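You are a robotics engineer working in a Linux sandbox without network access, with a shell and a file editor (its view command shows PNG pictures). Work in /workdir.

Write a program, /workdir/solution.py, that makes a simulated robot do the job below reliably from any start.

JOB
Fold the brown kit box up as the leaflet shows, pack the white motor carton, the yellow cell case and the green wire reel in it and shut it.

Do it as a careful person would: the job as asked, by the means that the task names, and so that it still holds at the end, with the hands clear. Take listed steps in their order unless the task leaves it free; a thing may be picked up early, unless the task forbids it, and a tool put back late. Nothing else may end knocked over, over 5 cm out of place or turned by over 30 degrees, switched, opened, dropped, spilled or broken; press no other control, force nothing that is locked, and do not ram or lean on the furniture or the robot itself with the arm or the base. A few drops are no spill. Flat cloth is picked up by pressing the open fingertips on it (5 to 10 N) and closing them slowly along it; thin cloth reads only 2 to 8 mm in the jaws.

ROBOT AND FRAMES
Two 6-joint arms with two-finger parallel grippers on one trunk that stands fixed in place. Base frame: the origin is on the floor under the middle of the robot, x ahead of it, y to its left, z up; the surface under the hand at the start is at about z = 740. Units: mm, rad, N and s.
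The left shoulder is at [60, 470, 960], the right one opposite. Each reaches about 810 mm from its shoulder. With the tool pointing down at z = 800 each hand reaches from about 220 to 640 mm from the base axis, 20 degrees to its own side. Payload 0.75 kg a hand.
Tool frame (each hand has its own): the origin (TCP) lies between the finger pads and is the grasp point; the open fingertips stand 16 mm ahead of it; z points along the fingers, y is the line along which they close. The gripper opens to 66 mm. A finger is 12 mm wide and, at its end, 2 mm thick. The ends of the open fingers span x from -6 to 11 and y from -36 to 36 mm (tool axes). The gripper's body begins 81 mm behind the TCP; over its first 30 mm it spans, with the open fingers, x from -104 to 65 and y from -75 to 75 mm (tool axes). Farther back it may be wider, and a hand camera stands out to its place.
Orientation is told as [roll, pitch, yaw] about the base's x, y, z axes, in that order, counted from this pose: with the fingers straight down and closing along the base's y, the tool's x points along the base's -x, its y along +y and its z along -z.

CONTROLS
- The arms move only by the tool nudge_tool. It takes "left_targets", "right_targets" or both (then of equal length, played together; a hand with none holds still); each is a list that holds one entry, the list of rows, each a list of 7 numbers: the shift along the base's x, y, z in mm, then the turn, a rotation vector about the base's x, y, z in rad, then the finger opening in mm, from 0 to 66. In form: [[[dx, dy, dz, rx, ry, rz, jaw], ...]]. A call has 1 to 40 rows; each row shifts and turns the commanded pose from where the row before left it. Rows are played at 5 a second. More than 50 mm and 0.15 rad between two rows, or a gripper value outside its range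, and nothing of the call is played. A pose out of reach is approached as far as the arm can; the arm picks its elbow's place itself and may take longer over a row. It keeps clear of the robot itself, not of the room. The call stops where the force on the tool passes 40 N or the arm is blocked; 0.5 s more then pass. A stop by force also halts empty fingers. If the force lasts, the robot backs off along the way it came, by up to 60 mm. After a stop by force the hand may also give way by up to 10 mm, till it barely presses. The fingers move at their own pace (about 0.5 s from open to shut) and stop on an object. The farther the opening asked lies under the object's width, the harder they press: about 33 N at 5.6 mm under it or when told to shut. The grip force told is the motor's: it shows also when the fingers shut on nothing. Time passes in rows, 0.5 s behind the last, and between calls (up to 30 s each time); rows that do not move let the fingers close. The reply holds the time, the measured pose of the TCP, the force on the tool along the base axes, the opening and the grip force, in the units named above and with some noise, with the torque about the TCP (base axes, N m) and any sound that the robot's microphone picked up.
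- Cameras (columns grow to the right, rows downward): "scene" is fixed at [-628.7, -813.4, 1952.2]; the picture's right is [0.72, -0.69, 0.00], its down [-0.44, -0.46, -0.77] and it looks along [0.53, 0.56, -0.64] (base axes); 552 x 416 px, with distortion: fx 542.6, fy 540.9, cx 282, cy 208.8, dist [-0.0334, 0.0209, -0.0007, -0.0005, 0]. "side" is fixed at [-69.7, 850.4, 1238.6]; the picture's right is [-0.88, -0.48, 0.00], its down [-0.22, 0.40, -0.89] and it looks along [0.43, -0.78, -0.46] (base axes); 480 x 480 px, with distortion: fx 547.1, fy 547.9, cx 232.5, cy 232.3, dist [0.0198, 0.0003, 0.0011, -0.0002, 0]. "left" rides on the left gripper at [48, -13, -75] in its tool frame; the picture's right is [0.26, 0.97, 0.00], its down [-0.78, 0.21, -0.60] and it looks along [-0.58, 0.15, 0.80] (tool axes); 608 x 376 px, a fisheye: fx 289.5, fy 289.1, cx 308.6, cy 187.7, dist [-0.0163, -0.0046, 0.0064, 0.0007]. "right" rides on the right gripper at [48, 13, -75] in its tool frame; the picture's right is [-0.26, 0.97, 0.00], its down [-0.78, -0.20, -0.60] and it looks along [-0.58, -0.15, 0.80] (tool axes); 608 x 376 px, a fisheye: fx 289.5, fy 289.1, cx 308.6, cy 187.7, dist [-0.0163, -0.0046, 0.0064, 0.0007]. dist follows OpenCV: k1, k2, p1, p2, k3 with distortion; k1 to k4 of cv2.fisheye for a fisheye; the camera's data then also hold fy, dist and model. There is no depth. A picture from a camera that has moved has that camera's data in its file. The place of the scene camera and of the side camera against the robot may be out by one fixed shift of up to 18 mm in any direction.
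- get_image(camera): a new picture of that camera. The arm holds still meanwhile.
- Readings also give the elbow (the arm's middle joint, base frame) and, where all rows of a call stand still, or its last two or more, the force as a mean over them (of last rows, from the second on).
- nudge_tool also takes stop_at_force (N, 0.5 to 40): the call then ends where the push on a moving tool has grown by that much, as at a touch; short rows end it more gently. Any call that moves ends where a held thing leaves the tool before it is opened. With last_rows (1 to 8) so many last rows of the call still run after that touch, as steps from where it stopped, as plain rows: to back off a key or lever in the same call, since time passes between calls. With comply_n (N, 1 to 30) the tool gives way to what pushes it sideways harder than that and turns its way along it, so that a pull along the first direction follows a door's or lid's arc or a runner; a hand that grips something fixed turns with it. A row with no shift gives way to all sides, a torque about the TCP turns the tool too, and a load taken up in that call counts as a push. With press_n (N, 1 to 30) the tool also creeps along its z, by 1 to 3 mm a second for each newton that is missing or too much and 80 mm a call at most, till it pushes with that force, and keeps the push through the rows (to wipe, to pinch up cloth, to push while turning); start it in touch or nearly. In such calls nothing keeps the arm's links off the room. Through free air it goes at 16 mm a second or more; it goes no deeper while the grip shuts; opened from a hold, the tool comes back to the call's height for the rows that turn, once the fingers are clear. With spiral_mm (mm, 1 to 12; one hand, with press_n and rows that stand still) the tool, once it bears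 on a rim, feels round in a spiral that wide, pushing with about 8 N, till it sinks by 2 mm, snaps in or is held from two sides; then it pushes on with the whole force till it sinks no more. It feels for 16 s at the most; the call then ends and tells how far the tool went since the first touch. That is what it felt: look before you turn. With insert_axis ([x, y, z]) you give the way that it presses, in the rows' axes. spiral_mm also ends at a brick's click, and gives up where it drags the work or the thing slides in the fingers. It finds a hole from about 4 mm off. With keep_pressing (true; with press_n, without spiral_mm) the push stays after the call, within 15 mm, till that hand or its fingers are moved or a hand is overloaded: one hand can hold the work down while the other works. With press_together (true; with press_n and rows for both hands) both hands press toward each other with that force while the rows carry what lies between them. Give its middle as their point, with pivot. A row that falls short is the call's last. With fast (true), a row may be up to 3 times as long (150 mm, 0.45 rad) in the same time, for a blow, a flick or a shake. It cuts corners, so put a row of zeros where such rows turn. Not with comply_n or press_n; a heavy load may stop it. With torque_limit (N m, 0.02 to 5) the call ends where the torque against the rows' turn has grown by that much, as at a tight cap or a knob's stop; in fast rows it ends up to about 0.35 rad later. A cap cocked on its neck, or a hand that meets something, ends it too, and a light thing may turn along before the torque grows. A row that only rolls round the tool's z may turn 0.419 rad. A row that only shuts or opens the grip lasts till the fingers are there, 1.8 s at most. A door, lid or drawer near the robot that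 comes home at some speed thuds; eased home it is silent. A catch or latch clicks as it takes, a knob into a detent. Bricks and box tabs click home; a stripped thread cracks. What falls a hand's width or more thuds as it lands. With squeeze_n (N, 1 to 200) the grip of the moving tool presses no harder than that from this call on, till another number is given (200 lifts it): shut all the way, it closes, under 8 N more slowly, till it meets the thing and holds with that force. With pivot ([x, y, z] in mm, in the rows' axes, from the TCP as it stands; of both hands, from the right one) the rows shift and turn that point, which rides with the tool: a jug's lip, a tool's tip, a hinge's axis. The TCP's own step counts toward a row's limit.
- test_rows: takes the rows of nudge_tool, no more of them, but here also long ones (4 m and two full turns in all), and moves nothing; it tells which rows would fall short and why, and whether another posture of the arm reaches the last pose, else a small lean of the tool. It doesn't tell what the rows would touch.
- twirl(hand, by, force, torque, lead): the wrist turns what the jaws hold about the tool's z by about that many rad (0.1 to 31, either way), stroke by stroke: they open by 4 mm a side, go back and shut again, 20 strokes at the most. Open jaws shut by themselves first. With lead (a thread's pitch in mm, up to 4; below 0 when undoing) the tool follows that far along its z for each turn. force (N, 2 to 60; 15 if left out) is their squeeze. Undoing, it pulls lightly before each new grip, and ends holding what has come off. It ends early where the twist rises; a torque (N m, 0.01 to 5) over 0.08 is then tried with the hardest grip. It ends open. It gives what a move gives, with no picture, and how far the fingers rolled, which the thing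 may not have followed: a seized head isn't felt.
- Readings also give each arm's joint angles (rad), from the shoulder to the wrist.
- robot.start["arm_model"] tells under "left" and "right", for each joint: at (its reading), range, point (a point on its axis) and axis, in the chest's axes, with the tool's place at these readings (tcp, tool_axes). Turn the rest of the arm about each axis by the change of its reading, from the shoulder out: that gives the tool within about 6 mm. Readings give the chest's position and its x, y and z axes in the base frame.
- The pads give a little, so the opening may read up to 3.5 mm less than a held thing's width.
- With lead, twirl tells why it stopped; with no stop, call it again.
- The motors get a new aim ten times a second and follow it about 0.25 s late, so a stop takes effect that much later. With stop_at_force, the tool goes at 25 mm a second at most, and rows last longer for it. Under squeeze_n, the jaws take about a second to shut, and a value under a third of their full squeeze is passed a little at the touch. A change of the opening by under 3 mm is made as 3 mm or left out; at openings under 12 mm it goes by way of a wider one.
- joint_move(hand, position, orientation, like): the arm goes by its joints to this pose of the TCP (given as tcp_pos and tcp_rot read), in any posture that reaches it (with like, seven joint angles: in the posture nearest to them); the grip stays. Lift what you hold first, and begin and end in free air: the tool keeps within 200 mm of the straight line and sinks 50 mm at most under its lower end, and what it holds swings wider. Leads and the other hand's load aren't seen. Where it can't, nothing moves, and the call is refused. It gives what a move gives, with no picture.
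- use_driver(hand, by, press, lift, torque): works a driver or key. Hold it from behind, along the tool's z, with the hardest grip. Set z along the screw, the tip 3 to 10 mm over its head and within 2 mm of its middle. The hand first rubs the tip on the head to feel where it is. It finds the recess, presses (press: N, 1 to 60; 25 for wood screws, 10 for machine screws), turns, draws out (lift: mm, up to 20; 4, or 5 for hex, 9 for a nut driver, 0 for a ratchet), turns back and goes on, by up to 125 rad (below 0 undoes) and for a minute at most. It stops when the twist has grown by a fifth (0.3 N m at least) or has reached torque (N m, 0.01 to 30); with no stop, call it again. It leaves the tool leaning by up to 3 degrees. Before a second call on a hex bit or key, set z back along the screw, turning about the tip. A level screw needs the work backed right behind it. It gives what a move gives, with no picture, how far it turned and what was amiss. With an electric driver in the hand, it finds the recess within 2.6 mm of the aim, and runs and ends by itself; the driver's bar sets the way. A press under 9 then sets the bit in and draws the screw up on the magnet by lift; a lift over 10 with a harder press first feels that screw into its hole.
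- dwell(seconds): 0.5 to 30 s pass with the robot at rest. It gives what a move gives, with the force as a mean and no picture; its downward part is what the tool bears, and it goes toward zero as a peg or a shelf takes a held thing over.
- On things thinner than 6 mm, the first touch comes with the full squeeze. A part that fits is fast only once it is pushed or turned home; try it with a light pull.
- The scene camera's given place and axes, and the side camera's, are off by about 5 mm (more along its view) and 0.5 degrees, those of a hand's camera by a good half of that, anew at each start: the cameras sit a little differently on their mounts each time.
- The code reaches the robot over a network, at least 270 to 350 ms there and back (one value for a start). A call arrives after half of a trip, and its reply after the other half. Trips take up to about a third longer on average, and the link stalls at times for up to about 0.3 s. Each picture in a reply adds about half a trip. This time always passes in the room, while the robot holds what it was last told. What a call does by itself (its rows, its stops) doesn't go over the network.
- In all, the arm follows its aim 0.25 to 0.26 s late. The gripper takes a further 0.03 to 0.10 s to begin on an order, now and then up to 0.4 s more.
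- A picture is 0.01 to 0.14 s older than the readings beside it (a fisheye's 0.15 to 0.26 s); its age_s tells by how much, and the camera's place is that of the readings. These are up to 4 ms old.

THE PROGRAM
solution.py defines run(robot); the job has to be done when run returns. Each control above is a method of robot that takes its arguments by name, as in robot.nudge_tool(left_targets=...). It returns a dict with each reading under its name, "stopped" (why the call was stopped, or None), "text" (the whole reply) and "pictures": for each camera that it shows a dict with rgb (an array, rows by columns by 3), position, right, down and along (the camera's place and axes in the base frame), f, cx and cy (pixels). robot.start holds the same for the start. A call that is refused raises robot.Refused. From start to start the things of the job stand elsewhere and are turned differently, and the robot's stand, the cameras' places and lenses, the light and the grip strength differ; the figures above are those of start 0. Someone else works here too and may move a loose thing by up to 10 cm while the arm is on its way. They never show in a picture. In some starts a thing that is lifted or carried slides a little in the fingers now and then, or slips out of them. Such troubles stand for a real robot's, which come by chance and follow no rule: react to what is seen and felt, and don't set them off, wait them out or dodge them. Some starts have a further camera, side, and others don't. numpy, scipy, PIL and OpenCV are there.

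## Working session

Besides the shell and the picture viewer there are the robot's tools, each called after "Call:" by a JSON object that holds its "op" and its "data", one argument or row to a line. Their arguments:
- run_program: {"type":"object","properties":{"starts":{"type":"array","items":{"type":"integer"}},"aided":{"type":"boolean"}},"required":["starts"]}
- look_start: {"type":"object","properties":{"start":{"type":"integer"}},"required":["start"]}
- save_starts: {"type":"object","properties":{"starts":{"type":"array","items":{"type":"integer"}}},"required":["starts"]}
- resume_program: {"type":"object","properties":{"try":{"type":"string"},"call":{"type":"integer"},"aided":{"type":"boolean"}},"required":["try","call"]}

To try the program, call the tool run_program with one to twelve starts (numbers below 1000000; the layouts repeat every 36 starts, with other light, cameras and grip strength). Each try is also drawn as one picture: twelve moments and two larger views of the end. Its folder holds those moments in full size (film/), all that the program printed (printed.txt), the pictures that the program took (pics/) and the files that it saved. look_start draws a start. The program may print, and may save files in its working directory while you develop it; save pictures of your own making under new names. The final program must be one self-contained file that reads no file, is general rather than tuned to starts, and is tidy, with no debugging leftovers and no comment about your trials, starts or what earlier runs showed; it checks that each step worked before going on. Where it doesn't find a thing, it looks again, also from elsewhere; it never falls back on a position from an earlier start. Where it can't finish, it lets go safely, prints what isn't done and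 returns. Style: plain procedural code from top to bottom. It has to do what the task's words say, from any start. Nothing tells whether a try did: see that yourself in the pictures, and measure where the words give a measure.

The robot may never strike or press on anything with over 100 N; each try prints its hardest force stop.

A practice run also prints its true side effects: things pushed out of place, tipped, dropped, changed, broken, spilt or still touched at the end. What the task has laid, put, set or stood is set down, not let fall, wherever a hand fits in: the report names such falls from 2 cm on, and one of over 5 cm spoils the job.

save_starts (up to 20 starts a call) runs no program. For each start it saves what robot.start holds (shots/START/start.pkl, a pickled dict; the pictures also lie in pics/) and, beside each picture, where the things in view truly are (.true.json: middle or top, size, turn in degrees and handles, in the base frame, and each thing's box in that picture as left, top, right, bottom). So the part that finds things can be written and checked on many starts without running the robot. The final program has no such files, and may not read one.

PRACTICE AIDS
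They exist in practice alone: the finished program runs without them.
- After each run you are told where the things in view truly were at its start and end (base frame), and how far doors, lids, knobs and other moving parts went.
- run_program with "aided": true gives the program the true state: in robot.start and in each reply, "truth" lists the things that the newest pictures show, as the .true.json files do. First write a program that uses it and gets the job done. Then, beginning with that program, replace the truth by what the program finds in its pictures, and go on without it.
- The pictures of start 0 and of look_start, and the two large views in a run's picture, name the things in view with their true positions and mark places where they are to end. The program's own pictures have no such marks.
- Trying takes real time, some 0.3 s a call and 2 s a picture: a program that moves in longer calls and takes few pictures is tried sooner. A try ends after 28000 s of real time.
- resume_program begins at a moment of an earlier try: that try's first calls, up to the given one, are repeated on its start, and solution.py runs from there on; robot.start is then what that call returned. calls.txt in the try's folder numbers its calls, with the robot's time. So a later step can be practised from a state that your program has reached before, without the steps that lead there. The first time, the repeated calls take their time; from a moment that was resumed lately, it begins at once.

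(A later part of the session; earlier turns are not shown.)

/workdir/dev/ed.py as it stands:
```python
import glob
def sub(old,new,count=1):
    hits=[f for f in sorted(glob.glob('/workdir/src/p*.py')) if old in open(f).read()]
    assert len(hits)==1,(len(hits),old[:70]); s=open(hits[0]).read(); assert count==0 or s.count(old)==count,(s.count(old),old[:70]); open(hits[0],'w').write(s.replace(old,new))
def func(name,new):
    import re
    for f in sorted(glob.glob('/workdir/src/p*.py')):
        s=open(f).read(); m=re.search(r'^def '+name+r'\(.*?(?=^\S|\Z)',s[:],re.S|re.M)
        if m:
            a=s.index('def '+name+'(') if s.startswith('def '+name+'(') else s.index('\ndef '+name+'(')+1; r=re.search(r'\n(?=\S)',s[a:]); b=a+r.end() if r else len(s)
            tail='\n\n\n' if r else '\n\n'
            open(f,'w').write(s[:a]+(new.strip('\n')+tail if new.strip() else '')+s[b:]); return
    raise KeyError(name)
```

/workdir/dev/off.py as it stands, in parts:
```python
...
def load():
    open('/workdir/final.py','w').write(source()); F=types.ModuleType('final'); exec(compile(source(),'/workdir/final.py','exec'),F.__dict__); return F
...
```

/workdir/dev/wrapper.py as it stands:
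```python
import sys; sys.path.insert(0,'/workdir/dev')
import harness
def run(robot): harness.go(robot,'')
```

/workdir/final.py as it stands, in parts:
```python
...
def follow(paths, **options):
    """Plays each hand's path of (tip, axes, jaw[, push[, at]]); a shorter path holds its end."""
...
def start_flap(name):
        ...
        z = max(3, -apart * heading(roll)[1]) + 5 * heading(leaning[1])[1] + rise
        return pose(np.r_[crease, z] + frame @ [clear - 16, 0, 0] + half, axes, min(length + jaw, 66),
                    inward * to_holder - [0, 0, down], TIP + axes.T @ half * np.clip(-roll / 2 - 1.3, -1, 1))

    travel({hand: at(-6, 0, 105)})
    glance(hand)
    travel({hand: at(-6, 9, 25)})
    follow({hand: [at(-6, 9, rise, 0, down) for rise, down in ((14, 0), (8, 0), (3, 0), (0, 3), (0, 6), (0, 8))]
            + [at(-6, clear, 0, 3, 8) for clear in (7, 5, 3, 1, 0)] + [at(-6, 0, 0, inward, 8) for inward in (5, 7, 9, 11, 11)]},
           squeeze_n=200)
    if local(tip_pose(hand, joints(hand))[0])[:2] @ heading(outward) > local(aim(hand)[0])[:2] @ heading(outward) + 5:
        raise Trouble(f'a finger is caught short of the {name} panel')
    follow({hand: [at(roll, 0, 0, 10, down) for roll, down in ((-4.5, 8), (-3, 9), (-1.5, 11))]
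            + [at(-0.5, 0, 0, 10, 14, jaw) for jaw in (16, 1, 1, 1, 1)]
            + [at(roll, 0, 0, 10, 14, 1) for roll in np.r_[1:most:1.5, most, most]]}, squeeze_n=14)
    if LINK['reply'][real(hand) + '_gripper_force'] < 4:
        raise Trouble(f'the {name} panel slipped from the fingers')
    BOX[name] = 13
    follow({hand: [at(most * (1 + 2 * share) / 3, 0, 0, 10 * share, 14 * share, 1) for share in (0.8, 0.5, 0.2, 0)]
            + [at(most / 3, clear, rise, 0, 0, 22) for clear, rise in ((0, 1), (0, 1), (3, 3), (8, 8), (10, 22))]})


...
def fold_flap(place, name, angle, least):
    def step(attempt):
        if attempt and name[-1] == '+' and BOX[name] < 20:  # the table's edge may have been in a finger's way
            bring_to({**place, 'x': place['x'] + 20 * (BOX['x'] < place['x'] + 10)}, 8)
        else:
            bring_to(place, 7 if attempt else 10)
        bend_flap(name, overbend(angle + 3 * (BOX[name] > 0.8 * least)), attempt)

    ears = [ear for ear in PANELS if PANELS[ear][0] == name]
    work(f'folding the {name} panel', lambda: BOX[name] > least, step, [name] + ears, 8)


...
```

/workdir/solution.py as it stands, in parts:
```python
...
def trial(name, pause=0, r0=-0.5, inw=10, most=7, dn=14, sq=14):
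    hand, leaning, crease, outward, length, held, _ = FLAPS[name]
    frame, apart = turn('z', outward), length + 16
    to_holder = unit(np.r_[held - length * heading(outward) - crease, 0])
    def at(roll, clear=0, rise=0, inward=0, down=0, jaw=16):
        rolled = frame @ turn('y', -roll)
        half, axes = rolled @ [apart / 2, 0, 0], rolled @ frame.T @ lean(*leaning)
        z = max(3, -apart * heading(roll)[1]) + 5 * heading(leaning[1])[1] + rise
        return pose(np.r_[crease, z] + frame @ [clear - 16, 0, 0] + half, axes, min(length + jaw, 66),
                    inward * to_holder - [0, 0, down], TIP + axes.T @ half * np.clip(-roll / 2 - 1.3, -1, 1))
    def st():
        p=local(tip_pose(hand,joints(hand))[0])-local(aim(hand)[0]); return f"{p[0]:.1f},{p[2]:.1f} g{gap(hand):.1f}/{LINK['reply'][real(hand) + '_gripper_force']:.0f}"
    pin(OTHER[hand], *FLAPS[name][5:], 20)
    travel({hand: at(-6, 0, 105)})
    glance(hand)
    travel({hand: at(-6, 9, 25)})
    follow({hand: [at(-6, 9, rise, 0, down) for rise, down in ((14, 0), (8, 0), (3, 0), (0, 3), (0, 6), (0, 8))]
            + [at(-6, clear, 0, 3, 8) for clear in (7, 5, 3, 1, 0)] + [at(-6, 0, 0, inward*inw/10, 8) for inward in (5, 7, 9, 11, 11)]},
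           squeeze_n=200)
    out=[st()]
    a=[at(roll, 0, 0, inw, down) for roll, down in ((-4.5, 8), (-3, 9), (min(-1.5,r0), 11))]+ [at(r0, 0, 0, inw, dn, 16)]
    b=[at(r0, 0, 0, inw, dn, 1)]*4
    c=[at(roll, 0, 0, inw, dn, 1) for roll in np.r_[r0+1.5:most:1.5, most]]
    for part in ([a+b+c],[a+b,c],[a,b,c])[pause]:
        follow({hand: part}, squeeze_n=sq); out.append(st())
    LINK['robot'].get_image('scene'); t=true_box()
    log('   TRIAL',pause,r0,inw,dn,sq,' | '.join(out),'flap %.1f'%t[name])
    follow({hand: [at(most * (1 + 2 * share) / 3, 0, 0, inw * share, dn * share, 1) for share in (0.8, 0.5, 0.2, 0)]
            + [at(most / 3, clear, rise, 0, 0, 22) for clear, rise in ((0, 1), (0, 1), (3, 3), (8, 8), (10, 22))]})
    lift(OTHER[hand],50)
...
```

```bash
cd /workdir/dev; cat > /tmp/e.py <<'E'
from ed import *
sub('''            + [at(-6, clear, 0, 3, 8) for clear in (7, 5, 3, 1, 0)] + [at(-6, 0, 0, inward, 8) for inward in (5, 7, 9, 11, 11)]},
           squeeze_n=200)''','''            + [at(-6, clear, 0, 3, 8) for clear in (7, 5, 3, 1, 0)]
            + [at(-6, 0, 0, inward, 8) for inward in (4, 5.5, 7, 8, 8)]}, squeeze_n=200)''')
sub('''    follow({hand: [at(roll, 0, 0, 10, down) for roll, down in ((-4.5, 8), (-3, 9), (-1.5, 11))]
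            + [at(-0.5, 0, 0, 10, 14, jaw) for jaw in (16, 1, 1, 1, 1)]
            + [at(roll, 0, 0, 10, 14, 1) for roll in np.r_[1:most:1.5, most, most]]}, squeeze_n=14)''','''    follow({hand: [at(roll, 0, 0, 7.5, down) for roll, down in ((-4.5, 8), (-3, 9), (-2, 11))]
            + [at(-1.2, 0, 0, 7.5, 14, jaw) for jaw in (16, 1, 1, 1, 1)]
            + [at(roll, 0, 0, 7.5, 14, 1) for roll in np.r_[0:most:1.5, most, most]]}, squeeze_n=14)''')
sub("0, 0, 10 * share, 14 * share, 1)","0, 0, 7.5 * share, 14 * share, 1)")
sub("step, [name] + ears, 8)","step, [name] + ears, 12)")
E
PYTHONPATH=. python /tmp/e.py; python -c "import off; off.load()"; cd ..; cp dev/wrapper.py solution.py
```

```text
(no output)
```

Call:
{"op": "run_program", "data": {
  "starts": [16,22,27,28,29,30,31,32,33,34,35],
  "aided": true
}}

```text
start 16: the program ran to its end; ended at 1549 s after 716 calls; force stops 0; side effects: none; picture: runs/106_start16/film.png
truly, at the start (base frame, mm): brown kit box middle [477.0, 26.0, 741.0], turned -178.0 degrees; white motor carton middle [307.0, 267.0, 755.0], turned 98.0 degrees; brown kit box inside top [477.0, 25.0, 743.0], turned -178.0 degrees; yellow cell case middle [329.0, -467.0, 751.0], turned 97.0 degrees; green wire reel middle [425.0, 259.0, 754.0], turned 21.0 degrees; brown kit box right back ear middle [369.0, -92.0, 741.0], turned to 0.0 degrees (shut 90.0, open 0.0); brown kit box right lid wing middle [382.0, -207.0, 741.0], turned to 0.0 degrees (shut 90.0, open 0.0); brown kit box right front ear middle [362.0, 141.0, 741.0], turned to -0.0 degrees (shut 90.0, open 0.0); brown kit box back wall middle [480.0, -90.0, 741.0], turned to -0.0 degrees (shut 90.0, open 0.0); brown kit box right side middle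 [366.0, 23.0, 741.0], turned to 0.0 degrees (shut 90.0, open 0.0); brown kit box lid middle [483.0, -201.0, 741.0], turned to 0.0 degrees (shut 90.0, open 0.0); brown kit box front wall middle [473.0, 143.0, 741.0], turned to -0.0 degrees (shut 90.0, open 0.0); brown kit box wall top middle [473.0, 171.0, 741.0], turned to -0.0 degrees (shut 90.0, open 0.0); brown kit box inner wall middle [472.0, 198.0, 741.0], turned to 0.0 degrees (shut 90.0, open 0.0); brown kit box lid flap middle [487.0, -307.0, 741.0], turned to 0.0 degrees (shut 90.0, open 0.0); brown kit box left lid wing middle [585.0, -201.0, 741.0], turned to 0.0 degrees (shut 90.0, open 0.0)
truly, at the end (base frame, mm): brown kit box middle [460.0, 9.0, 741.0], turned 92.0 degrees; white motor carton middle [474.0, 40.0, 758.0], turned 1.0 degrees; brown kit box inside top [458.0, 9.0, 743.0], turned 92.0 degrees; yellow cell case middle [475.0, -24.0, 754.0], turned -178.0 degrees; green wire reel middle [404.0, 8.0, 757.0], turned 68.0 degrees; brown kit box left lid wing middle [459.0, -74.0, 769.0], turned to 88.1 degrees (shut 90.0, open 0.0); brown kit box left side middle [463.0, -77.0, 766.0], turned to 91.3 degrees (shut 90.0, open 0.0); brown kit box right lid wing middle [454.0, 91.0, 769.0], turned to 88.0 degrees (shut 90.0, open 0.0); brown kit box right side middle [457.0, 95.0, 766.0], turned to 90.6 degrees (shut 90.0, open 0.0); brown kit box left back ear middle [373.0, -52.0, 765.0], turned to 89.6 degrees (shut 90.0, open 0.0); brown kit box right back ear middle [370.0, 65.0, 766.0], turned to 89.6 degrees (shut 90.0, open 0.0); brown kit box lid middle [454.0, 9.0, 788.0], turned to 92.5 degrees (shut 90.0, open 0.0); brown kit box left front ear middle [550.0, -45.0, 765.0], turned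 to 89.6 degrees (shut 90.0, open 0.0); brown kit box right front ear middle [546.0, 69.0, 766.0], turned to 89.6 degrees (shut 90.0, open 0.0); brown kit box back wall middle [368.0, 6.0, 766.0], turned to 89.1 degrees (shut 90.0, open 0.0); brown kit box wall top middle [548.0, 12.0, 791.0], turned to 87.6 degrees (shut 90.0, open 0.0)
truly, parts that move: brown kit box right back ear turns from 90 (shut) to 0 (open) degrees: 0 at the start, -73.5 to 154.9 on the way, 89.6 at the end; brown kit box right lid wing turns from 90 (shut) to 0 (open) degrees: 0 at the start, 0 to 131.9 on the way, 88 at the end; brown kit box right front ear turns from 90 (shut) to 0 (open) degrees: -0 at the start, -73.6 to 154.7 on the way, 89.6 at the end; brown kit box back wall turns from 90 (shut) to 0 (open) degrees: -0 at the start, -2.2 to 90.5 on the way, 89.1 at the end; brown kit box right side turns from 90 (shut) to 0 (open) degrees: 0 at the start, 0 to 159.4 on the way, 90.6 at the end; brown kit box lid turns from 90 (shut) to 0 (open) degrees: 0 at the start, -1.1 to 92.6 on the way, 92.5 at the end; brown kit box front wall turns from 90 (shut) to 0 (open) degrees: -0 at the start, -6.4 to 90.7 on the way, 89.4 at the end; brown kit box wall top turns from 90 (shut) to 0 (open) degrees: -0 at the start, -0 to 95 on the way, 87.6 at the end
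folding the side+ panel: the side+ panel slipped from the fingers
The box is folded, packed and shut.

start 22: the program ran to its end; ended at 1689 s after 763 calls; force stops 0; side effects: none; picture: runs/106_start22/film.png
truly, at the start (base frame, mm): brown kit box middle [459.0, 155.0, 741.0], turned -173.0 degrees; white motor carton middle [367.0, 404.0, 755.0], turned 84.0 degrees; brown kit box inside top [459.0, 153.0, 743.0], turned -173.0 degrees; yellow cell case middle [476.0, -411.0, 751.0], turned 143.0 degrees; green wire reel middle [454.0, 404.0, 754.0], turned 111.0 degrees; brown kit box right lid wing middle [388.0, -87.0, 741.0], turned to 0.0 degrees (shut 90.0, open 0.0); brown kit box right back ear middle [364.0, 26.0, 741.0], turned to 0.0 degrees (shut 90.0, open 0.0); brown kit box lid middle [488.0, -71.0, 741.0], turned to 0.0 degrees (shut 90.0, open 0.0); brown kit box back wall middle [474.0, 39.0, 741.0], turned to -0.0 degrees (shut 90.0, open 0.0); brown kit box lid flap middle [502.0, -176.0, 741.0], turned to 0.0 degrees (shut 90.0, open 0.0); brown kit box right side middle [349.0, 140.0, 741.0], turned to 0.0 degrees (shut 90.0, open 0.0); brown kit box inner wall middle [437.0, 325.0, 741.0], turned to 0.0 degrees (shut 90.0, open 0.0); brown kit box wall top middle [440.0, 298.0, 741.0], turned to -0.0 degrees (shut 90.0, open 0.0); brown kit box front wall middle [444.0, 270.0, 741.0], turned to -0.0 degrees (shut 90.0, open 0.0); brown kit box left lid wing middle [589.0, -61.0, 741.0], turned to 0.0 degrees (shut 90.0, open 0.0); brown kit box left front ear middle [554.0, 286.0, 741.0], turned to -0.0 degrees (shut 90.0, open 0.0)
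truly, at the end (base frame, mm): brown kit box middle [483.0, 6.0, 741.0], turned 91.0 degrees; white motor carton middle [497.0, 38.0, 758.0], turned 1.0 degrees; brown kit box inside top [482.0, 6.0, 743.0], turned 91.0 degrees; yellow cell case middle [497.0, -27.0, 754.0], turned 0.0 degrees; green wire reel middle [427.0, 4.0, 757.0], turned 145.0 degrees; brown kit box left lid wing middle [482.0, -77.0, 769.0], turned to 88.1 degrees (shut 90.0, open 0.0); brown kit box left side middle [485.0, -80.0, 766.0], turned to 91.2 degrees (shut 90.0, open 0.0); brown kit box right lid wing middle [479.0, 89.0, 769.0], turned to 88.0 degrees (shut 90.0, open 0.0); brown kit box right side middle [482.0, 92.0, 766.0], turned to 91.0 degrees (shut 90.0, open 0.0); brown kit box left back ear middle [396.0, -54.0, 765.0], turned to 90.6 degrees (shut 90.0, open 0.0); brown kit box right back ear middle [394.0, 63.0, 765.0], turned to 89.6 degrees (shut 90.0, open 0.0); brown kit box lid middle [478.0, 6.0, 788.0], turned to 92.0 degrees (shut 90.0, open 0.0); brown kit box left front ear middle [573.0, -49.0, 765.0], turned to 89.6 degrees (shut 90.0, open 0.0); brown kit box right front ear middle [571.0, 64.0, 766.0], turned to 89.6 degrees (shut 90.0, open 0.0); brown kit box back wall middle [391.0, 5.0, 766.0], turned to 89.6 degrees (shut 90.0, open 0.0); brown kit box wall top middle [572.0, 8.0, 791.0], turned to 89.5 degrees (shut 90.0, open 0.0)
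truly, parts that move: brown kit box right lid wing turns from 90 (shut) to 0 (open) degrees: 0 at the start, 0 to 128.2 on the way, 88 at the end; brown kit box right back ear turns from 90 (shut) to 0 (open) degrees: 0 at the start, -68.7 to 153.9 on the way, 89.6 at the end; brown kit box lid turns from 90 (shut) to 0 (open) degrees: 0 at the start, -1.1 to 92.1 on the way, 92 at the end; brown kit box back wall turns from 90 (shut) to 0 (open) degrees: -0 at the start, -2.3 to 90.5 on the way, 89.6 at the end; brown kit box lid flap turns from 90 (shut) to 0 (open) degrees: 0 at the start, 0 to 169.2 on the way, 99.3 at the end; brown kit box right side turns from 90 (shut) to 0 (open) degrees: 0 at the start, 0 to 157.9 on the way, 91 at the end; brown kit box inner wall turns from 90 (shut) to 0 (open) degrees: 0 at the start, 0 to 140.1 on the way, 89.7 at the end; brown kit box wall top turns from 90 (shut) to 0 (open) degrees: -0 at the start, -0.3 to 93.8 on the way, 89.5 at the end
folding the side- panel: the side- panel slipped from the fingers
folding the wing+ panel: the wing+ panel slipped from the fingers
packing the wire reel: the wire reel is not in the fingers
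The box is folded, packed and shut.

start 27: the program ran to its end; ended at 1492 s after 683 calls; force stops 0; side effects: none; picture: runs/106_start27/film.png
truly, at the start (base frame, mm): brown kit box middle [463.0, 95.0, 741.0], turned 161.0 degrees; white motor carton middle [363.0, 372.0, 755.0], turned -31.0 degrees; brown kit box inside top [462.0, 94.0, 743.0], turned 161.0 degrees; yellow cell case middle [537.0, -413.0, 751.0], turned -107.0 degrees; green wire reel middle [522.0, 422.0, 754.0], turned -39.0 degrees; brown kit box right front ear middle [395.0, 242.0, 741.0], turned to -0.0 degrees (shut 90.0, open 0.0); brown kit box right lid wing middle [293.0, -91.0, 741.0], turned to 0.0 degrees (shut 90.0, open 0.0); brown kit box right back ear middle [321.0, 21.0, 741.0], turned to 0.0 degrees (shut 90.0, open 0.0); brown kit box lid middle [390.0, -120.0, 741.0], turned to 0.0 degrees (shut 90.0, open 0.0); brown kit box inner wall middle [517.0, 258.0, 741.0], turned to 0.0 degrees (shut 90.0, open 0.0); brown kit box wall top middle [508.0, 232.0, 741.0], turned to -0.0 degrees (shut 90.0, open 0.0); brown kit box right side middle [357.0, 131.0, 741.0], turned to 0.0 degrees (shut 90.0, open 0.0); brown kit box front wall middle [500.0, 205.0, 741.0], turned to -0.0 degrees (shut 90.0, open 0.0); brown kit box back wall middle [426.0, -15.0, 741.0], turned to -0.0 degrees (shut 90.0, open 0.0); brown kit box lid flap middle [356.0, -221.0, 741.0], turned to 0.0 degrees (shut 90.0, open 0.0); brown kit box left lid wing middle [485.0, -156.0, 741.0], turned to 0.0 degrees (shut 90.0, open 0.0)
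truly, at the end (base frame, mm): brown kit box middle [473.0, 11.0, 741.0], turned 91.0 degrees; white motor carton middle [487.0, 43.0, 758.0], turned -179.0 degrees; brown kit box inside top [471.0, 11.0, 743.0], turned 91.0 degrees; yellow cell case middle [489.0, -24.0, 754.0], turned -179.0 degrees; green wire reel middle [416.0, 8.0, 757.0], turned -38.0 degrees; brown kit box right lid wing middle [469.0, 93.0, 770.0], turned to 88.0 degrees (shut 90.0, open 0.0); brown kit box left lid wing middle [472.0, -72.0, 770.0], turned to 88.1 degrees (shut 90.0, open 0.0); brown kit box right side middle [471.0, 97.0, 766.0], turned to 90.5 degrees (shut 90.0, open 0.0); brown kit box left side middle [474.0, -75.0, 766.0], turned to 91.2 degrees (shut 90.0, open 0.0); brown kit box left back ear middle [386.0, -50.0, 765.0], turned to 90.5 degrees (shut 90.0, open 0.0); brown kit box right back ear middle [383.0, 68.0, 766.0], turned to 89.6 degrees (shut 90.0, open 0.0); brown kit box right front ear middle [560.0, 69.0, 766.0], turned to 89.6 degrees (shut 90.0, open 0.0); brown kit box lid middle [467.0, 10.0, 789.0], turned to 91.9 degrees (shut 90.0, open 0.0); brown kit box left front ear middle [562.0, -45.0, 765.0], turned to 89.6 degrees (shut 90.0, open 0.0); brown kit box back wall middle [381.0, 9.0, 766.0], turned to 89.3 degrees (shut 90.0, open 0.0); brown kit box wall top middle [561.0, 12.0, 791.0], turned to 88.8 degrees (shut 90.0, open 0.0)
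truly, parts that move: brown kit box right front ear turns from 90 (shut) to 0 (open) degrees: -0 at the start, -73.7 to 154.3 on the way, 89.6 at the end; brown kit box right lid wing turns from 90 (shut) to 0 (open) degrees: 0 at the start, 0 to 136.1 on the way, 88 at the end; brown kit box right back ear turns from 90 (shut) to 0 (open) degrees: 0 at the start, -73.7 to 154.5 on the way, 89.6 at the end; brown kit box lid turns from 90 (shut) to 0 (open) degrees: 0 at the start, -1.1 to 92.1 on the way, 91.9 at the end; brown kit box inner wall turns from 90 (shut) to 0 (open) degrees: 0 at the start, 0 to 138.4 on the way, 90.4 at the end; brown kit box wall top turns from 90 (shut) to 0 (open) degrees: -0 at the start, -0 to 92.7 on the way, 88.8 at the end; brown kit box right side turns from 90 (shut) to 0 (open) degrees: 0 at the start, 0 to 159.5 on the way, 90.5 at the end; brown kit box front wall turns from 90 (shut) to 0 (open) degrees: -0 at the start, -6.7 to 90.7 on the way, 89.4 at the end
packing the motor carton: the motor carton is not in the fingers
The box is folded, packed and shut.

start 28: the program ran to its end; ended at 1312 s after 680 calls; force stops 5, the hardest at 41 N; side effects: none; picture: runs/106_start28/film.png
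truly, at the start (base frame, mm): brown kit box middle [487.0, 108.0, 741.0], turned -174.0 degrees; white motor carton middle [480.0, 397.0, 755.0], turned 179.0 degrees; brown kit box inside top [487.0, 106.0, 743.0], turned -174.0 degrees; yellow cell case middle [549.0, -291.0, 751.0], turned 93.0 degrees; green wire reel middle [377.0, 510.0, 754.0], turned -12.0 degrees; brown kit box right back ear middle [387.0, -18.0, 741.0], turned to 0.0 degrees (shut 90.0, open 0.0); brown kit box right lid wing middle [408.0, -131.0, 741.0], turned to 0.0 degrees (shut 90.0, open 0.0); brown kit box right side middle [376.0, 97.0, 741.0], turned to 0.0 degrees (shut 90.0, open 0.0); brown kit box back wall middle [498.0, -8.0, 741.0], turned to -0.0 degrees (shut 90.0, open 0.0); brown kit box lid middle [509.0, -118.0, 741.0], turned to 0.0 degrees (shut 90.0, open 0.0); brown kit box inner wall middle [470.0, 279.0, 741.0], turned to 0.0 degrees (shut 90.0, open 0.0); brown kit box wall top middle [473.0, 252.0, 741.0], turned to -0.0 degrees (shut 90.0, open 0.0); brown kit box front wall middle [475.0, 224.0, 741.0], turned to -0.0 degrees (shut 90.0, open 0.0); brown kit box right front ear middle [365.0, 214.0, 741.0], turned to -0.0 degrees (shut 90.0, open 0.0); brown kit box left back ear middle [608.0, 4.0, 741.0], turned to 0.0 degrees (shut 90.0, open 0.0); brown kit box lid flap middle [519.0, -224.0, 741.0], turned to 0.0 degrees (shut 90.0, open 0.0)
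truly, at the end (base frame, mm): brown kit box middle [437.0, 44.0, 742.0], turned 175.0 degrees; white motor carton middle [480.0, 397.0, 755.0], turned 179.0 degrees; brown kit box inside top [436.0, 42.0, 743.0], turned 175.0 degrees; yellow cell case middle [550.0, -378.0, 751.0], turned 1.0 degrees; green wire reel middle [377.0, 510.0, 754.0], turned -12.0 degrees; brown kit box lid flap middle [410.0, -289.0, 742.0], turned to 0.2 degrees (shut 90.0, open 0.0); brown kit box wall top middle [444.0, 132.0, 790.0], turned to 93.2 degrees (shut 90.0, open 0.0); brown kit box lid middle [419.0, -183.0, 741.0], turned to 0.1 degrees (shut 90.0, open 0.0); brown kit box right front ear middle [387.0, 136.0, 766.0], turned to 89.6 degrees (shut 90.0, open 0.0); brown kit box front wall middle [444.0, 135.0, 766.0], turned to 89.4 degrees (shut 90.0, open 0.0); brown kit box left lid wing middle [519.0, -194.0, 742.0], turned to 0.1 degrees (shut 90.0, open 0.0); brown kit box inner wall middle [443.0, 128.0, 766.0], turned to 85.9 degrees (shut 90.0, open 0.0); brown kit box right lid wing middle [318.0, -178.0, 742.0], turned to 0.1 degrees (shut 90.0, open 0.0); brown kit box left front ear middle [500.0, 127.0, 765.0], turned to 89.6 degrees (shut 90.0, open 0.0); brown kit box back wall middle [427.0, -72.0, 742.0], turned to -0.1 degrees (shut 90.0, open 0.0); brown kit box left back ear middle [488.0, -49.0, 765.0], turned to 89.6 degrees (shut 90.0, open 0.0)
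truly, parts that move: brown kit box right back ear turns from 90 (shut) to 0 (open) degrees: 0 at the start, -73.3 to 154.1 on the way, 88.3 at the end; brown kit box right lid wing turns from 90 (shut) to 0 (open) degrees: 0 at the start, 0 to 0.2 on the way, 0.1 at the end; brown kit box right side turns from 90 (shut) to 0 (open) degrees: 0 at the start, 0 to 159.3 on the way, 90.5 at the end; brown kit box back wall turns from 90 (shut) to 0 (open) degrees: -0 at the start, -1.8 to 1.8 on the way, -0.1 at the end; brown kit box lid turns from 90 (shut) to 0 (open) degrees: 0 at the start, -0.8 to 1.2 on the way, 0.1 at the end; brown kit box inner wall turns from 90 (shut) to 0 (open) degrees: 0 at the start, 0 to 138.5 on the way, 85.9 at the end; brown kit box wall top turns from 90 (shut) to 0 (open) degrees: -0 at the start, -0.2 to 95 on the way, 93.2 at the end; brown kit box front wall turns from 90 (shut) to 0 (open) degrees: -0 at the start, -8 to 90.7 on the way, 89.4 at the end
folding the side+ panel: a finger is caught short of the side+ panel
pressing the tabs home: stopped in row 3 (right hand): the force on the tool passed its limit at 40 N (the readings are from after the stop); the commanded pose is now the measured one
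pressing the tabs home: stopped in row 3 (right hand): the force on the tool passed its limit at 41 N (the readings are from after the stop); the commanded pose is now the measured one
pressing the tabs home: stopped in row 3 (right hand): the force on the tool passed its limit at 41 N (the readings are from after the stop); the commanded pose is now the measured one
pressing the tabs home: stopped in row 3 (right hand): the force on the tool passed its limit at 40 N (the readings are from after the stop); the commanded pose is now the measured one
rolling the front wall: a pose is out of reach
letting go with the right hand: a pose is out of reach
rolling the front wall: a pose is out of reach
letting go with the right hand: a pose is out of reach
rolling the front wall: a pose is out of reach
letting go with the right hand: a pose is out of reach
rolling the front wall: a pose is out of reach
letting go with the right hand: a pose is out of reach
pressing the tabs home: stopped in row 3 (right hand): the force on the tool passed its limit at 40 N (the readings are from after the stop); the commanded pose is now the measured one
rolling the front wall: a pose is out of reach
letting go with the right hand: a pose is out of reach
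Not done: rolling the front wall did not work.

start 29: the program ran to its end; ended at 1668 s after 915 calls; force stops 10, the hardest at 43 N; side effects: none; picture: runs/106_start29/film.png
truly, at the start (base frame, mm): brown kit box middle [417.0, 89.0, 741.0], turned 173.0 degrees; white motor carton middle [519.0, 348.0, 755.0], turned 30.0 degrees; brown kit box inside top [417.0, 88.0, 743.0], turned 173.0 degrees; yellow cell case middle [530.0, -331.0, 751.0], turned 33.0 degrees; green wire reel middle [314.0, 385.0, 754.0], turned -99.0 degrees; brown kit box back wall middle [403.0, -26.0, 741.0], turned to -0.0 degrees (shut 90.0, open 0.0); brown kit box right back ear middle [293.0, -12.0, 741.0], turned to 0.0 degrees (shut 90.0, open 0.0); brown kit box lid middle [389.0, -136.0, 741.0], turned to 0.0 degrees (shut 90.0, open 0.0); brown kit box right lid wing middle [288.0, -127.0, 741.0], turned to 0.0 degrees (shut 90.0, open 0.0); brown kit box right side middle [307.0, 103.0, 741.0], turned to 0.0 degrees (shut 90.0, open 0.0); brown kit box left back ear middle [513.0, -39.0, 741.0], turned to 0.0 degrees (shut 90.0, open 0.0); brown kit box left lid wing middle [489.0, -152.0, 741.0], turned to 0.0 degrees (shut 90.0, open 0.0); brown kit box inner wall middle [438.0, 260.0, 741.0], turned to 0.0 degrees (shut 90.0, open 0.0); brown kit box wall top middle [435.0, 232.0, 741.0], turned to -0.0 degrees (shut 90.0, open 0.0); brown kit box front wall middle [431.0, 205.0, 741.0], turned to -0.0 degrees (shut 90.0, open 0.0); brown kit box right front ear middle [321.0, 220.0, 741.0], turned to -0.0 degrees (shut 90.0, open 0.0)
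truly, at the end (base frame, mm): brown kit box middle [436.0, 49.0, 742.0], turned 179.0 degrees; white motor carton middle [518.0, 379.0, 755.0], turned 0.0 degrees; brown kit box inside top [436.0, 47.0, 743.0], turned 179.0 degrees; yellow cell case middle [527.0, -384.0, 751.0], turned 0.0 degrees; green wire reel middle [314.0, 385.0, 754.0], turned -99.0 degrees; brown kit box lid flap middle [432.0, -285.0, 742.0], turned to 0.3 degrees (shut 90.0, open 0.0); brown kit box wall top middle [436.0, 137.0, 791.0], turned to 89.6 degrees (shut 90.0, open 0.0); brown kit box lid middle [433.0, -178.0, 741.0], turned to 0.0 degrees (shut 90.0, open 0.0); brown kit box front wall middle [437.0, 141.0, 766.0], turned to 89.4 degrees (shut 90.0, open 0.0); brown kit box right front ear middle [380.0, 138.0, 765.0], turned to 89.6 degrees (shut 90.0, open 0.0); brown kit box right lid wing middle [332.0, -181.0, 742.0], turned to 0.2 degrees (shut 90.0, open 0.0); brown kit box inner wall middle [436.0, 134.0, 766.0], turned to 89.6 degrees (shut 90.0, open 0.0); brown kit box left front ear middle [493.0, 137.0, 765.0], turned to 89.6 degrees (shut 90.0, open 0.0); brown kit box left lid wing middle [534.0, -183.0, 742.0], turned to 0.2 degrees (shut 90.0, open 0.0); brown kit box back wall middle [434.0, -67.0, 742.0], turned to -0.0 degrees (shut 90.0, open 0.0); brown kit box right back ear middle [376.0, -40.0, 765.0], turned to 88.2 degrees (shut 90.0, open 0.0)
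truly, parts that move: brown kit box back wall turns from 90 (shut) to 0 (open) degrees: -0 at the start, -2.1 to 1.3 on the way, -0 at the end; brown kit box right back ear turns from 90 (shut) to 0 (open) degrees: 0 at the start, -74.3 to 154 on the way, 88.2 at the end; brown kit box lid turns from 90 (shut) to 0 (open) degrees: 0 at the start, -0.9 to 1.3 on the way, 0 at the end; brown kit box right lid wing turns from 90 (shut) to 0 (open) degrees: 0 at the start, 0 to 0.3 on the way, 0.2 at the end; brown kit box right side turns from 90 (shut) to 0 (open) degrees: 0 at the start, 0 to 159.7 on the way, 91.3 at the end; brown kit box left back ear turns from 90 (shut) to 0 (open) degrees: 0 at the start, -75.9 to 155.9 on the way, 89.1 at the end; brown kit box left lid wing turns from 90 (shut) to 0 (open) degrees: 0 at the start, 0 to 0.2 on the way, 0.2 at the end; brown kit box inner wall turns from 90 (shut) to 0 (open) degrees: 0 at the start, 0 to 139.6 on the way, 89.6 at the end
ding the side- panel: the side- panel slipped from the fingers
folding the side- panel: the side- panel slipped from the fingers
folding the side- panel: the side- panel slipped from the fingers
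rolling the front wall: a pose is out of reach
letting go with the right hand: a pose is out of reach
pressing the tabs home: stopped in row 3 (right hand): the force on the tool passed its limit at 43 N (the readings are from after the stop); the commanded pose is now the measured one
pressing the tabs home: stopped in row 3 (right hand): the force on the tool passed its limit at 40 N (the readings are from after the stop); the commanded pose is now the measured one
rolling the front wall: a pose is out of reach
letting go with the right hand: a pose is out of reach
pressing the tabs home: stopped in row 3 (right hand): the force on the tool passed its limit at 40 N (the readings are from after the stop); the commanded pose is now the measured one
pressing the tabs home: stopped in row 3 (right hand): the force on the tool passed its limit at 41 N (the readings are from after the stop); the commanded pose is now the measured one
rolling the front wall: a pose is out of reach
letting go with the right hand: a pose is out of reach
pressing the tabs home: stopped in row 3 (right hand): the force on the tool passed its limit at 41 N (the readings are from after the stop); the commanded pose is now the measured one
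pressing the tabs home: stopped in row 3 (right hand): the force on the tool passed its limit at 41 N (the readings are from after the stop); the commanded pose is now the measured one
pressing the tabs home: stopped in row 3 (right hand): the force on the tool passed its limit at 40 N (the readings are from after the stop); the commanded pose is now the measured one
rolling the front wall: a pose is out of reach
letting go with the right hand: a pose is out of reach
pressing the tabs home: stopped in row 3 (right hand): the force on the tool passed its limit at 40 N (the readings are from after the stop); the commanded pose is now the measured one
pressing the tabs home: stopped in row 3 (right hand): the force on the tool passed its limit at 40 N (the readings are from after the stop); the commanded pose is now the measured one
pressing the tabs home: stopped in row 3 (right hand): the force on the tool passed its limit at 40 N (the readings are from after the stop); the commanded pose is now the measured one
Not done: rolling the front wall did not work.

start 30: the program ran to its end; ended at 1445 s after 671 calls; force stops 0; side effects: none; picture: runs/106_start30/film.png
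truly, at the start (base frame, mm): brown kit box middle [390.0, 44.0, 741.0], turned 36.0 degrees; white motor carton middle [285.0, 465.0, 755.0], turned 108.0 degrees; brown kit box inside top [389.0, 46.0, 743.0], turned 36.0 degrees; yellow cell case middle [504.0, -372.0, 751.0], turned -100.0 degrees; green wire reel middle [511.0, 374.0, 754.0], turned 61.0 degrees; brown kit box left side middle [300.0, -21.0, 741.0], turned to 0.0 degrees (shut 90.0, open 0.0); brown kit box left front ear middle [368.0, -116.0, 741.0], turned to -0.0 degrees (shut 90.0, open 0.0); brown kit box front wall middle [458.0, -50.0, 741.0], turned to -0.0 degrees (shut 90.0, open 0.0); brown kit box right lid wing middle [337.0, 291.0, 741.0], turned to 0.0 degrees (shut 90.0, open 0.0); brown kit box wall top middle [474.0, -72.0, 741.0], turned to -0.0 degrees (shut 90.0, open 0.0); brown kit box right back ear middle [412.0, 203.0, 741.0], turned to 0.0 degrees (shut 90.0, open 0.0); brown kit box inner wall middle [490.0, -95.0, 741.0], turned to -0.0 degrees (shut 90.0, open 0.0); brown kit box left back ear middle [232.0, 73.0, 741.0], turned to 0.0 degrees (shut 90.0, open 0.0); brown kit box back wall middle [322.0, 139.0, 741.0], turned to -0.0 degrees (shut 90.0, open 0.0); brown kit box right side middle [480.0, 110.0, 741.0], turned to -0.0 degrees (shut 90.0, open 0.0); brown kit box right front ear middle [548.0, 14.0, 741.0], turned to -0.0 degrees (shut 90.0, open 0.0)
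truly, at the end (base frame, mm): brown kit box middle [472.0, -6.0, 741.0], turned 88.0 degrees; white motor carton middle [491.0, 25.0, 758.0], turned -2.0 degrees; brown kit box inside top [470.0, -6.0, 743.0], turned 88.0 degrees; yellow cell case middle [488.0, -39.0, 754.0], turned -2.0 degrees; green wire reel middle [416.0, -4.0, 757.0], turned -106.0 degrees; brown kit box right lid wing middle [472.0, 77.0, 769.0], turned to 88.1 degrees (shut 90.0, open 0.0); brown kit box right side middle [474.0, 80.0, 766.0], turned to 91.3 degrees (shut 90.0, open 0.0); brown kit box left lid wing middle [467.0, -88.0, 769.0], turned to 88.0 degrees (shut 90.0, open 0.0); brown kit box left side middle [470.0, -92.0, 766.0], turned to 90.5 degrees (shut 90.0, open 0.0); brown kit box right back ear middle [386.0, 55.0, 765.0], turned to 90.0 degrees (shut 90.0, open 0.0); brown kit box left back ear middle [382.0, -62.0, 766.0], turned to 89.6 degrees (shut 90.0, open 0.0); brown kit box lid middle [467.0, -6.0, 788.0], turned to 91.8 degrees (shut 90.0, open 0.0); brown kit box left front ear middle [559.0, -65.0, 766.0], turned to 89.6 degrees (shut 90.0, open 0.0); brown kit box right front ear middle [562.0, 48.0, 765.0], turned to 89.6 degrees (shut 90.0, open 0.0); brown kit box back wall middle [380.0, -3.0, 766.0], turned to 89.8 degrees (shut 90.0, open 0.0); brown kit box wall top middle [561.0, -8.0, 791.0], turned to 89.7 degrees (shut 90.0, open 0.0)
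truly, parts that move: brown kit box left side turns from 90 (shut) to 0 (open) degrees: 0 at the start, 0 to 160.3 on the way, 90.5 at the end; brown kit box left front ear turns from 90 (shut) to 0 (open) degrees: -0 at the start, -76.4 to 154.5 on the way, 89.6 at the end; brown kit box front wall turns from 90 (shut) to 0 (open) degrees: -0 at the start, -6.2 to 90.7 on the way, 89.4 at the end; brown kit box right lid wing turns from 90 (shut) to 0 (open) degrees: 0 at the start, 0 to 133.3 on the way, 88.1 at the end; brown kit box wall top turns from 90 (shut) to 0 (open) degrees: -0 at the start, -0.1 to 91.9 on the way, 89.7 at the end; brown kit box right back ear turns from 90 (shut) to 0 (open) degrees: 0 at the start, -76.6 to 156.5 on the way, 90 at the end; brown kit box inner wall turns from 90 (shut) to 0 (open) degrees: -0 at the start, -0 to 139.8 on the way, 89.5 at the end; brown kit box left back ear turns from 90 (shut) to 0 (open) degrees: 0 at the start, -76.4 to 154.9 on the way, 89.6 at the end
The box is folded, packed and shut.

start 31: the program ran to its end; ended at 1403 s after 790 calls; force stops 8, the hardest at 40 N; side effects: none; picture: runs/106_start31/film.png
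truly, at the start (base frame, mm): brown kit box middle [478.0, 182.0, 741.0], turned 170.0 degrees; white motor carton middle [304.0, 385.0, 755.0], turned 124.0 degrees; brown kit box inside top [478.0, 180.0, 743.0], turned 170.0 degrees; yellow cell case middle [337.0, -300.0, 751.0], turned -7.0 degrees; green wire reel middle [394.0, 448.0, 754.0], turned -178.0 degrees; brown kit box right lid wing middle [337.0, -26.0, 741.0], turned to 0.0 degrees (shut 90.0, open 0.0); brown kit box right back ear middle [348.0, 88.0, 741.0], turned to 0.0 degrees (shut 90.0, open 0.0); brown kit box lid middle [437.0, -42.0, 741.0], turned to 0.0 degrees (shut 90.0, open 0.0); brown kit box back wall middle [457.0, 68.0, 741.0], turned to -0.0 degrees (shut 90.0, open 0.0); brown kit box right side middle [369.0, 202.0, 741.0], turned to 0.0 degrees (shut 90.0, open 0.0); brown kit box lid flap middle [417.0, -146.0, 741.0], turned to 0.0 degrees (shut 90.0, open 0.0); brown kit box left lid wing middle [536.0, -63.0, 741.0], turned to 0.0 degrees (shut 90.0, open 0.0); brown kit box right front ear middle [390.0, 318.0, 741.0], turned to -0.0 degrees (shut 90.0, open 0.0); brown kit box left back ear middle [566.0, 48.0, 741.0], turned to 0.0 degrees (shut 90.0, open 0.0); brown kit box inner wall middle [509.0, 351.0, 741.0], turned to 0.0 degrees (shut 90.0, open 0.0); brown kit box wall top middle [504.0, 324.0, 741.0], turned to -0.0 degrees (shut 90.0, open 0.0)
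truly, at the end (base frame, mm): brown kit box middle [427.0, 42.0, 742.0], turned 178.0 degrees; white motor carton middle [307.0, 523.0, 755.0], turned -179.0 degrees; brown kit box inside top [427.0, 40.0, 743.0], turned 178.0 degrees; yellow cell case middle [331.0, -384.0, 751.0], turned 30.0 degrees; green wire reel middle [398.0, 463.0, 754.0], turned -178.0 degrees; brown kit box lid flap middle [414.0, -291.0, 742.0], turned to 0.3 degrees (shut 90.0, open 0.0); brown kit box wall top middle [431.0, 131.0, 790.0], turned to 92.6 degrees (shut 90.0, open 0.0); brown kit box lid middle [418.0, -185.0, 741.0], turned to 0.1 degrees (shut 90.0, open 0.0); brown kit box front wall middle [431.0, 134.0, 766.0], turned to 89.4 degrees (shut 90.0, open 0.0); brown kit box right front ear middle [374.0, 133.0, 766.0], turned to 89.6 degrees (shut 90.0, open 0.0); brown kit box inner wall middle [431.0, 127.0, 766.0], turned to 86.6 degrees (shut 90.0, open 0.0); brown kit box right lid wing middle [317.0, -184.0, 742.0], turned to 0.2 degrees (shut 90.0, open 0.0); brown kit box left lid wing middle [519.0, -192.0, 742.0], turned to 0.2 degrees (shut 90.0, open 0.0); brown kit box left front ear middle [487.0, 128.0, 765.0], turned to 89.6 degrees (shut 90.0, open 0.0); brown kit box back wall middle [423.0, -74.0, 742.0], turned to -0.2 degrees (shut 90.0, open 0.0); brown kit box right back ear middle [365.0, -44.0, 766.0], turned to 88.8 degrees (shut 90.0, open 0.0)
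truly, parts that move: brown kit box right lid wing turns from 90 (shut) to 0 (open) degrees: 0 at the start, 0 to 0.2 on the way, 0.2 at the end; brown kit box right back ear turns from 90 (shut) to 0 (open) degrees: 0 at the start, -74.1 to 154.6 on the way, 88.8 at the end; brown kit box lid turns from 90 (shut) to 0 (open) degrees: 0 at the start, -0.7 to 1.1 on the way, 0.1 at the end; brown kit box back wall turns from 90 (shut) to 0 (open) degrees: -0 at the start, -1.9 to 2 on the way, -0.2 at the end; brown kit box right side turns from 90 (shut) to 0 (open) degrees: 0 at the start, 0 to 159.6 on the way, 90.6 at the end; brown kit box lid flap turns from 90 (shut) to 0 (open) degrees: 0 at the start, 0 to 0.3 on the way, 0.3 at the end; brown kit box left lid wing turns from 90 (shut) to 0 (open) degrees: 0 at the start, 0 to 0.3 on the way, 0.2 at the end; brown kit box right front ear turns from 90 (shut) to 0 (open) degrees: -0 at the start, -74.2 to 154.2 on the way, 89.6 at the end
moving the motor carton aside: the motor carton is not in the fingers
pressing the tabs home: stopped in row 3 (right hand): the force on the tool passed its limit at 40 N (the readings are from after the stop); the commanded pose is now the measured one
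pressing the tabs home: stopped in row 3 (right hand): the force on the tool passed its limit at 40 N (the readings are from after the stop); the commanded pose is now the measured one
pressing the tabs home: stopped in row 3 (right hand): the force on the tool passed its limit at 40 N (the readings are from after the stop); the commanded pose is now the measured one
rolling the front wall: a pose is out of reach
letting go with the right hand: a pose is out of reach
rolling the front wall: a pose is out of reach
letting go with the right hand: a pose is out of reach
pressing the tabs home: stopped in row 3 (right hand): the force on the tool passed its limit at 40 N (the readings are from after the stop); the commanded pose is now the measured one
pressing the tabs home: stopped in row 1 (right hand): the force on the tool passed its limit at 40 N (the readings are from after the stop); the commanded pose is now the measured one
pressing the tabs home: stopped in row 3 (right hand): the force on the tool passed its limit at 40 N (the readings are from after the stop); the commanded pose is now the measured one
rolling the front wall: a pose is out of reach
letting go with the right hand: a pose is out of reach
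pressing the tabs home: stopped in row 3 (right hand): the force on the tool passed its limit at 40 N (the readings are from after the stop); the commanded pose is now the measured one
pressing the tabs home: stopped in row 3 (right hand): the force on the tool passed its limit at 40 N (the readings are from after the stop); the commanded pose is now the measured one
rolling the front wall: a pose was out of reach
rolling the front wall: a pose is out of reach
letting go with the right hand: a pose is out of reach
Not done: rolling the front wall did not work.

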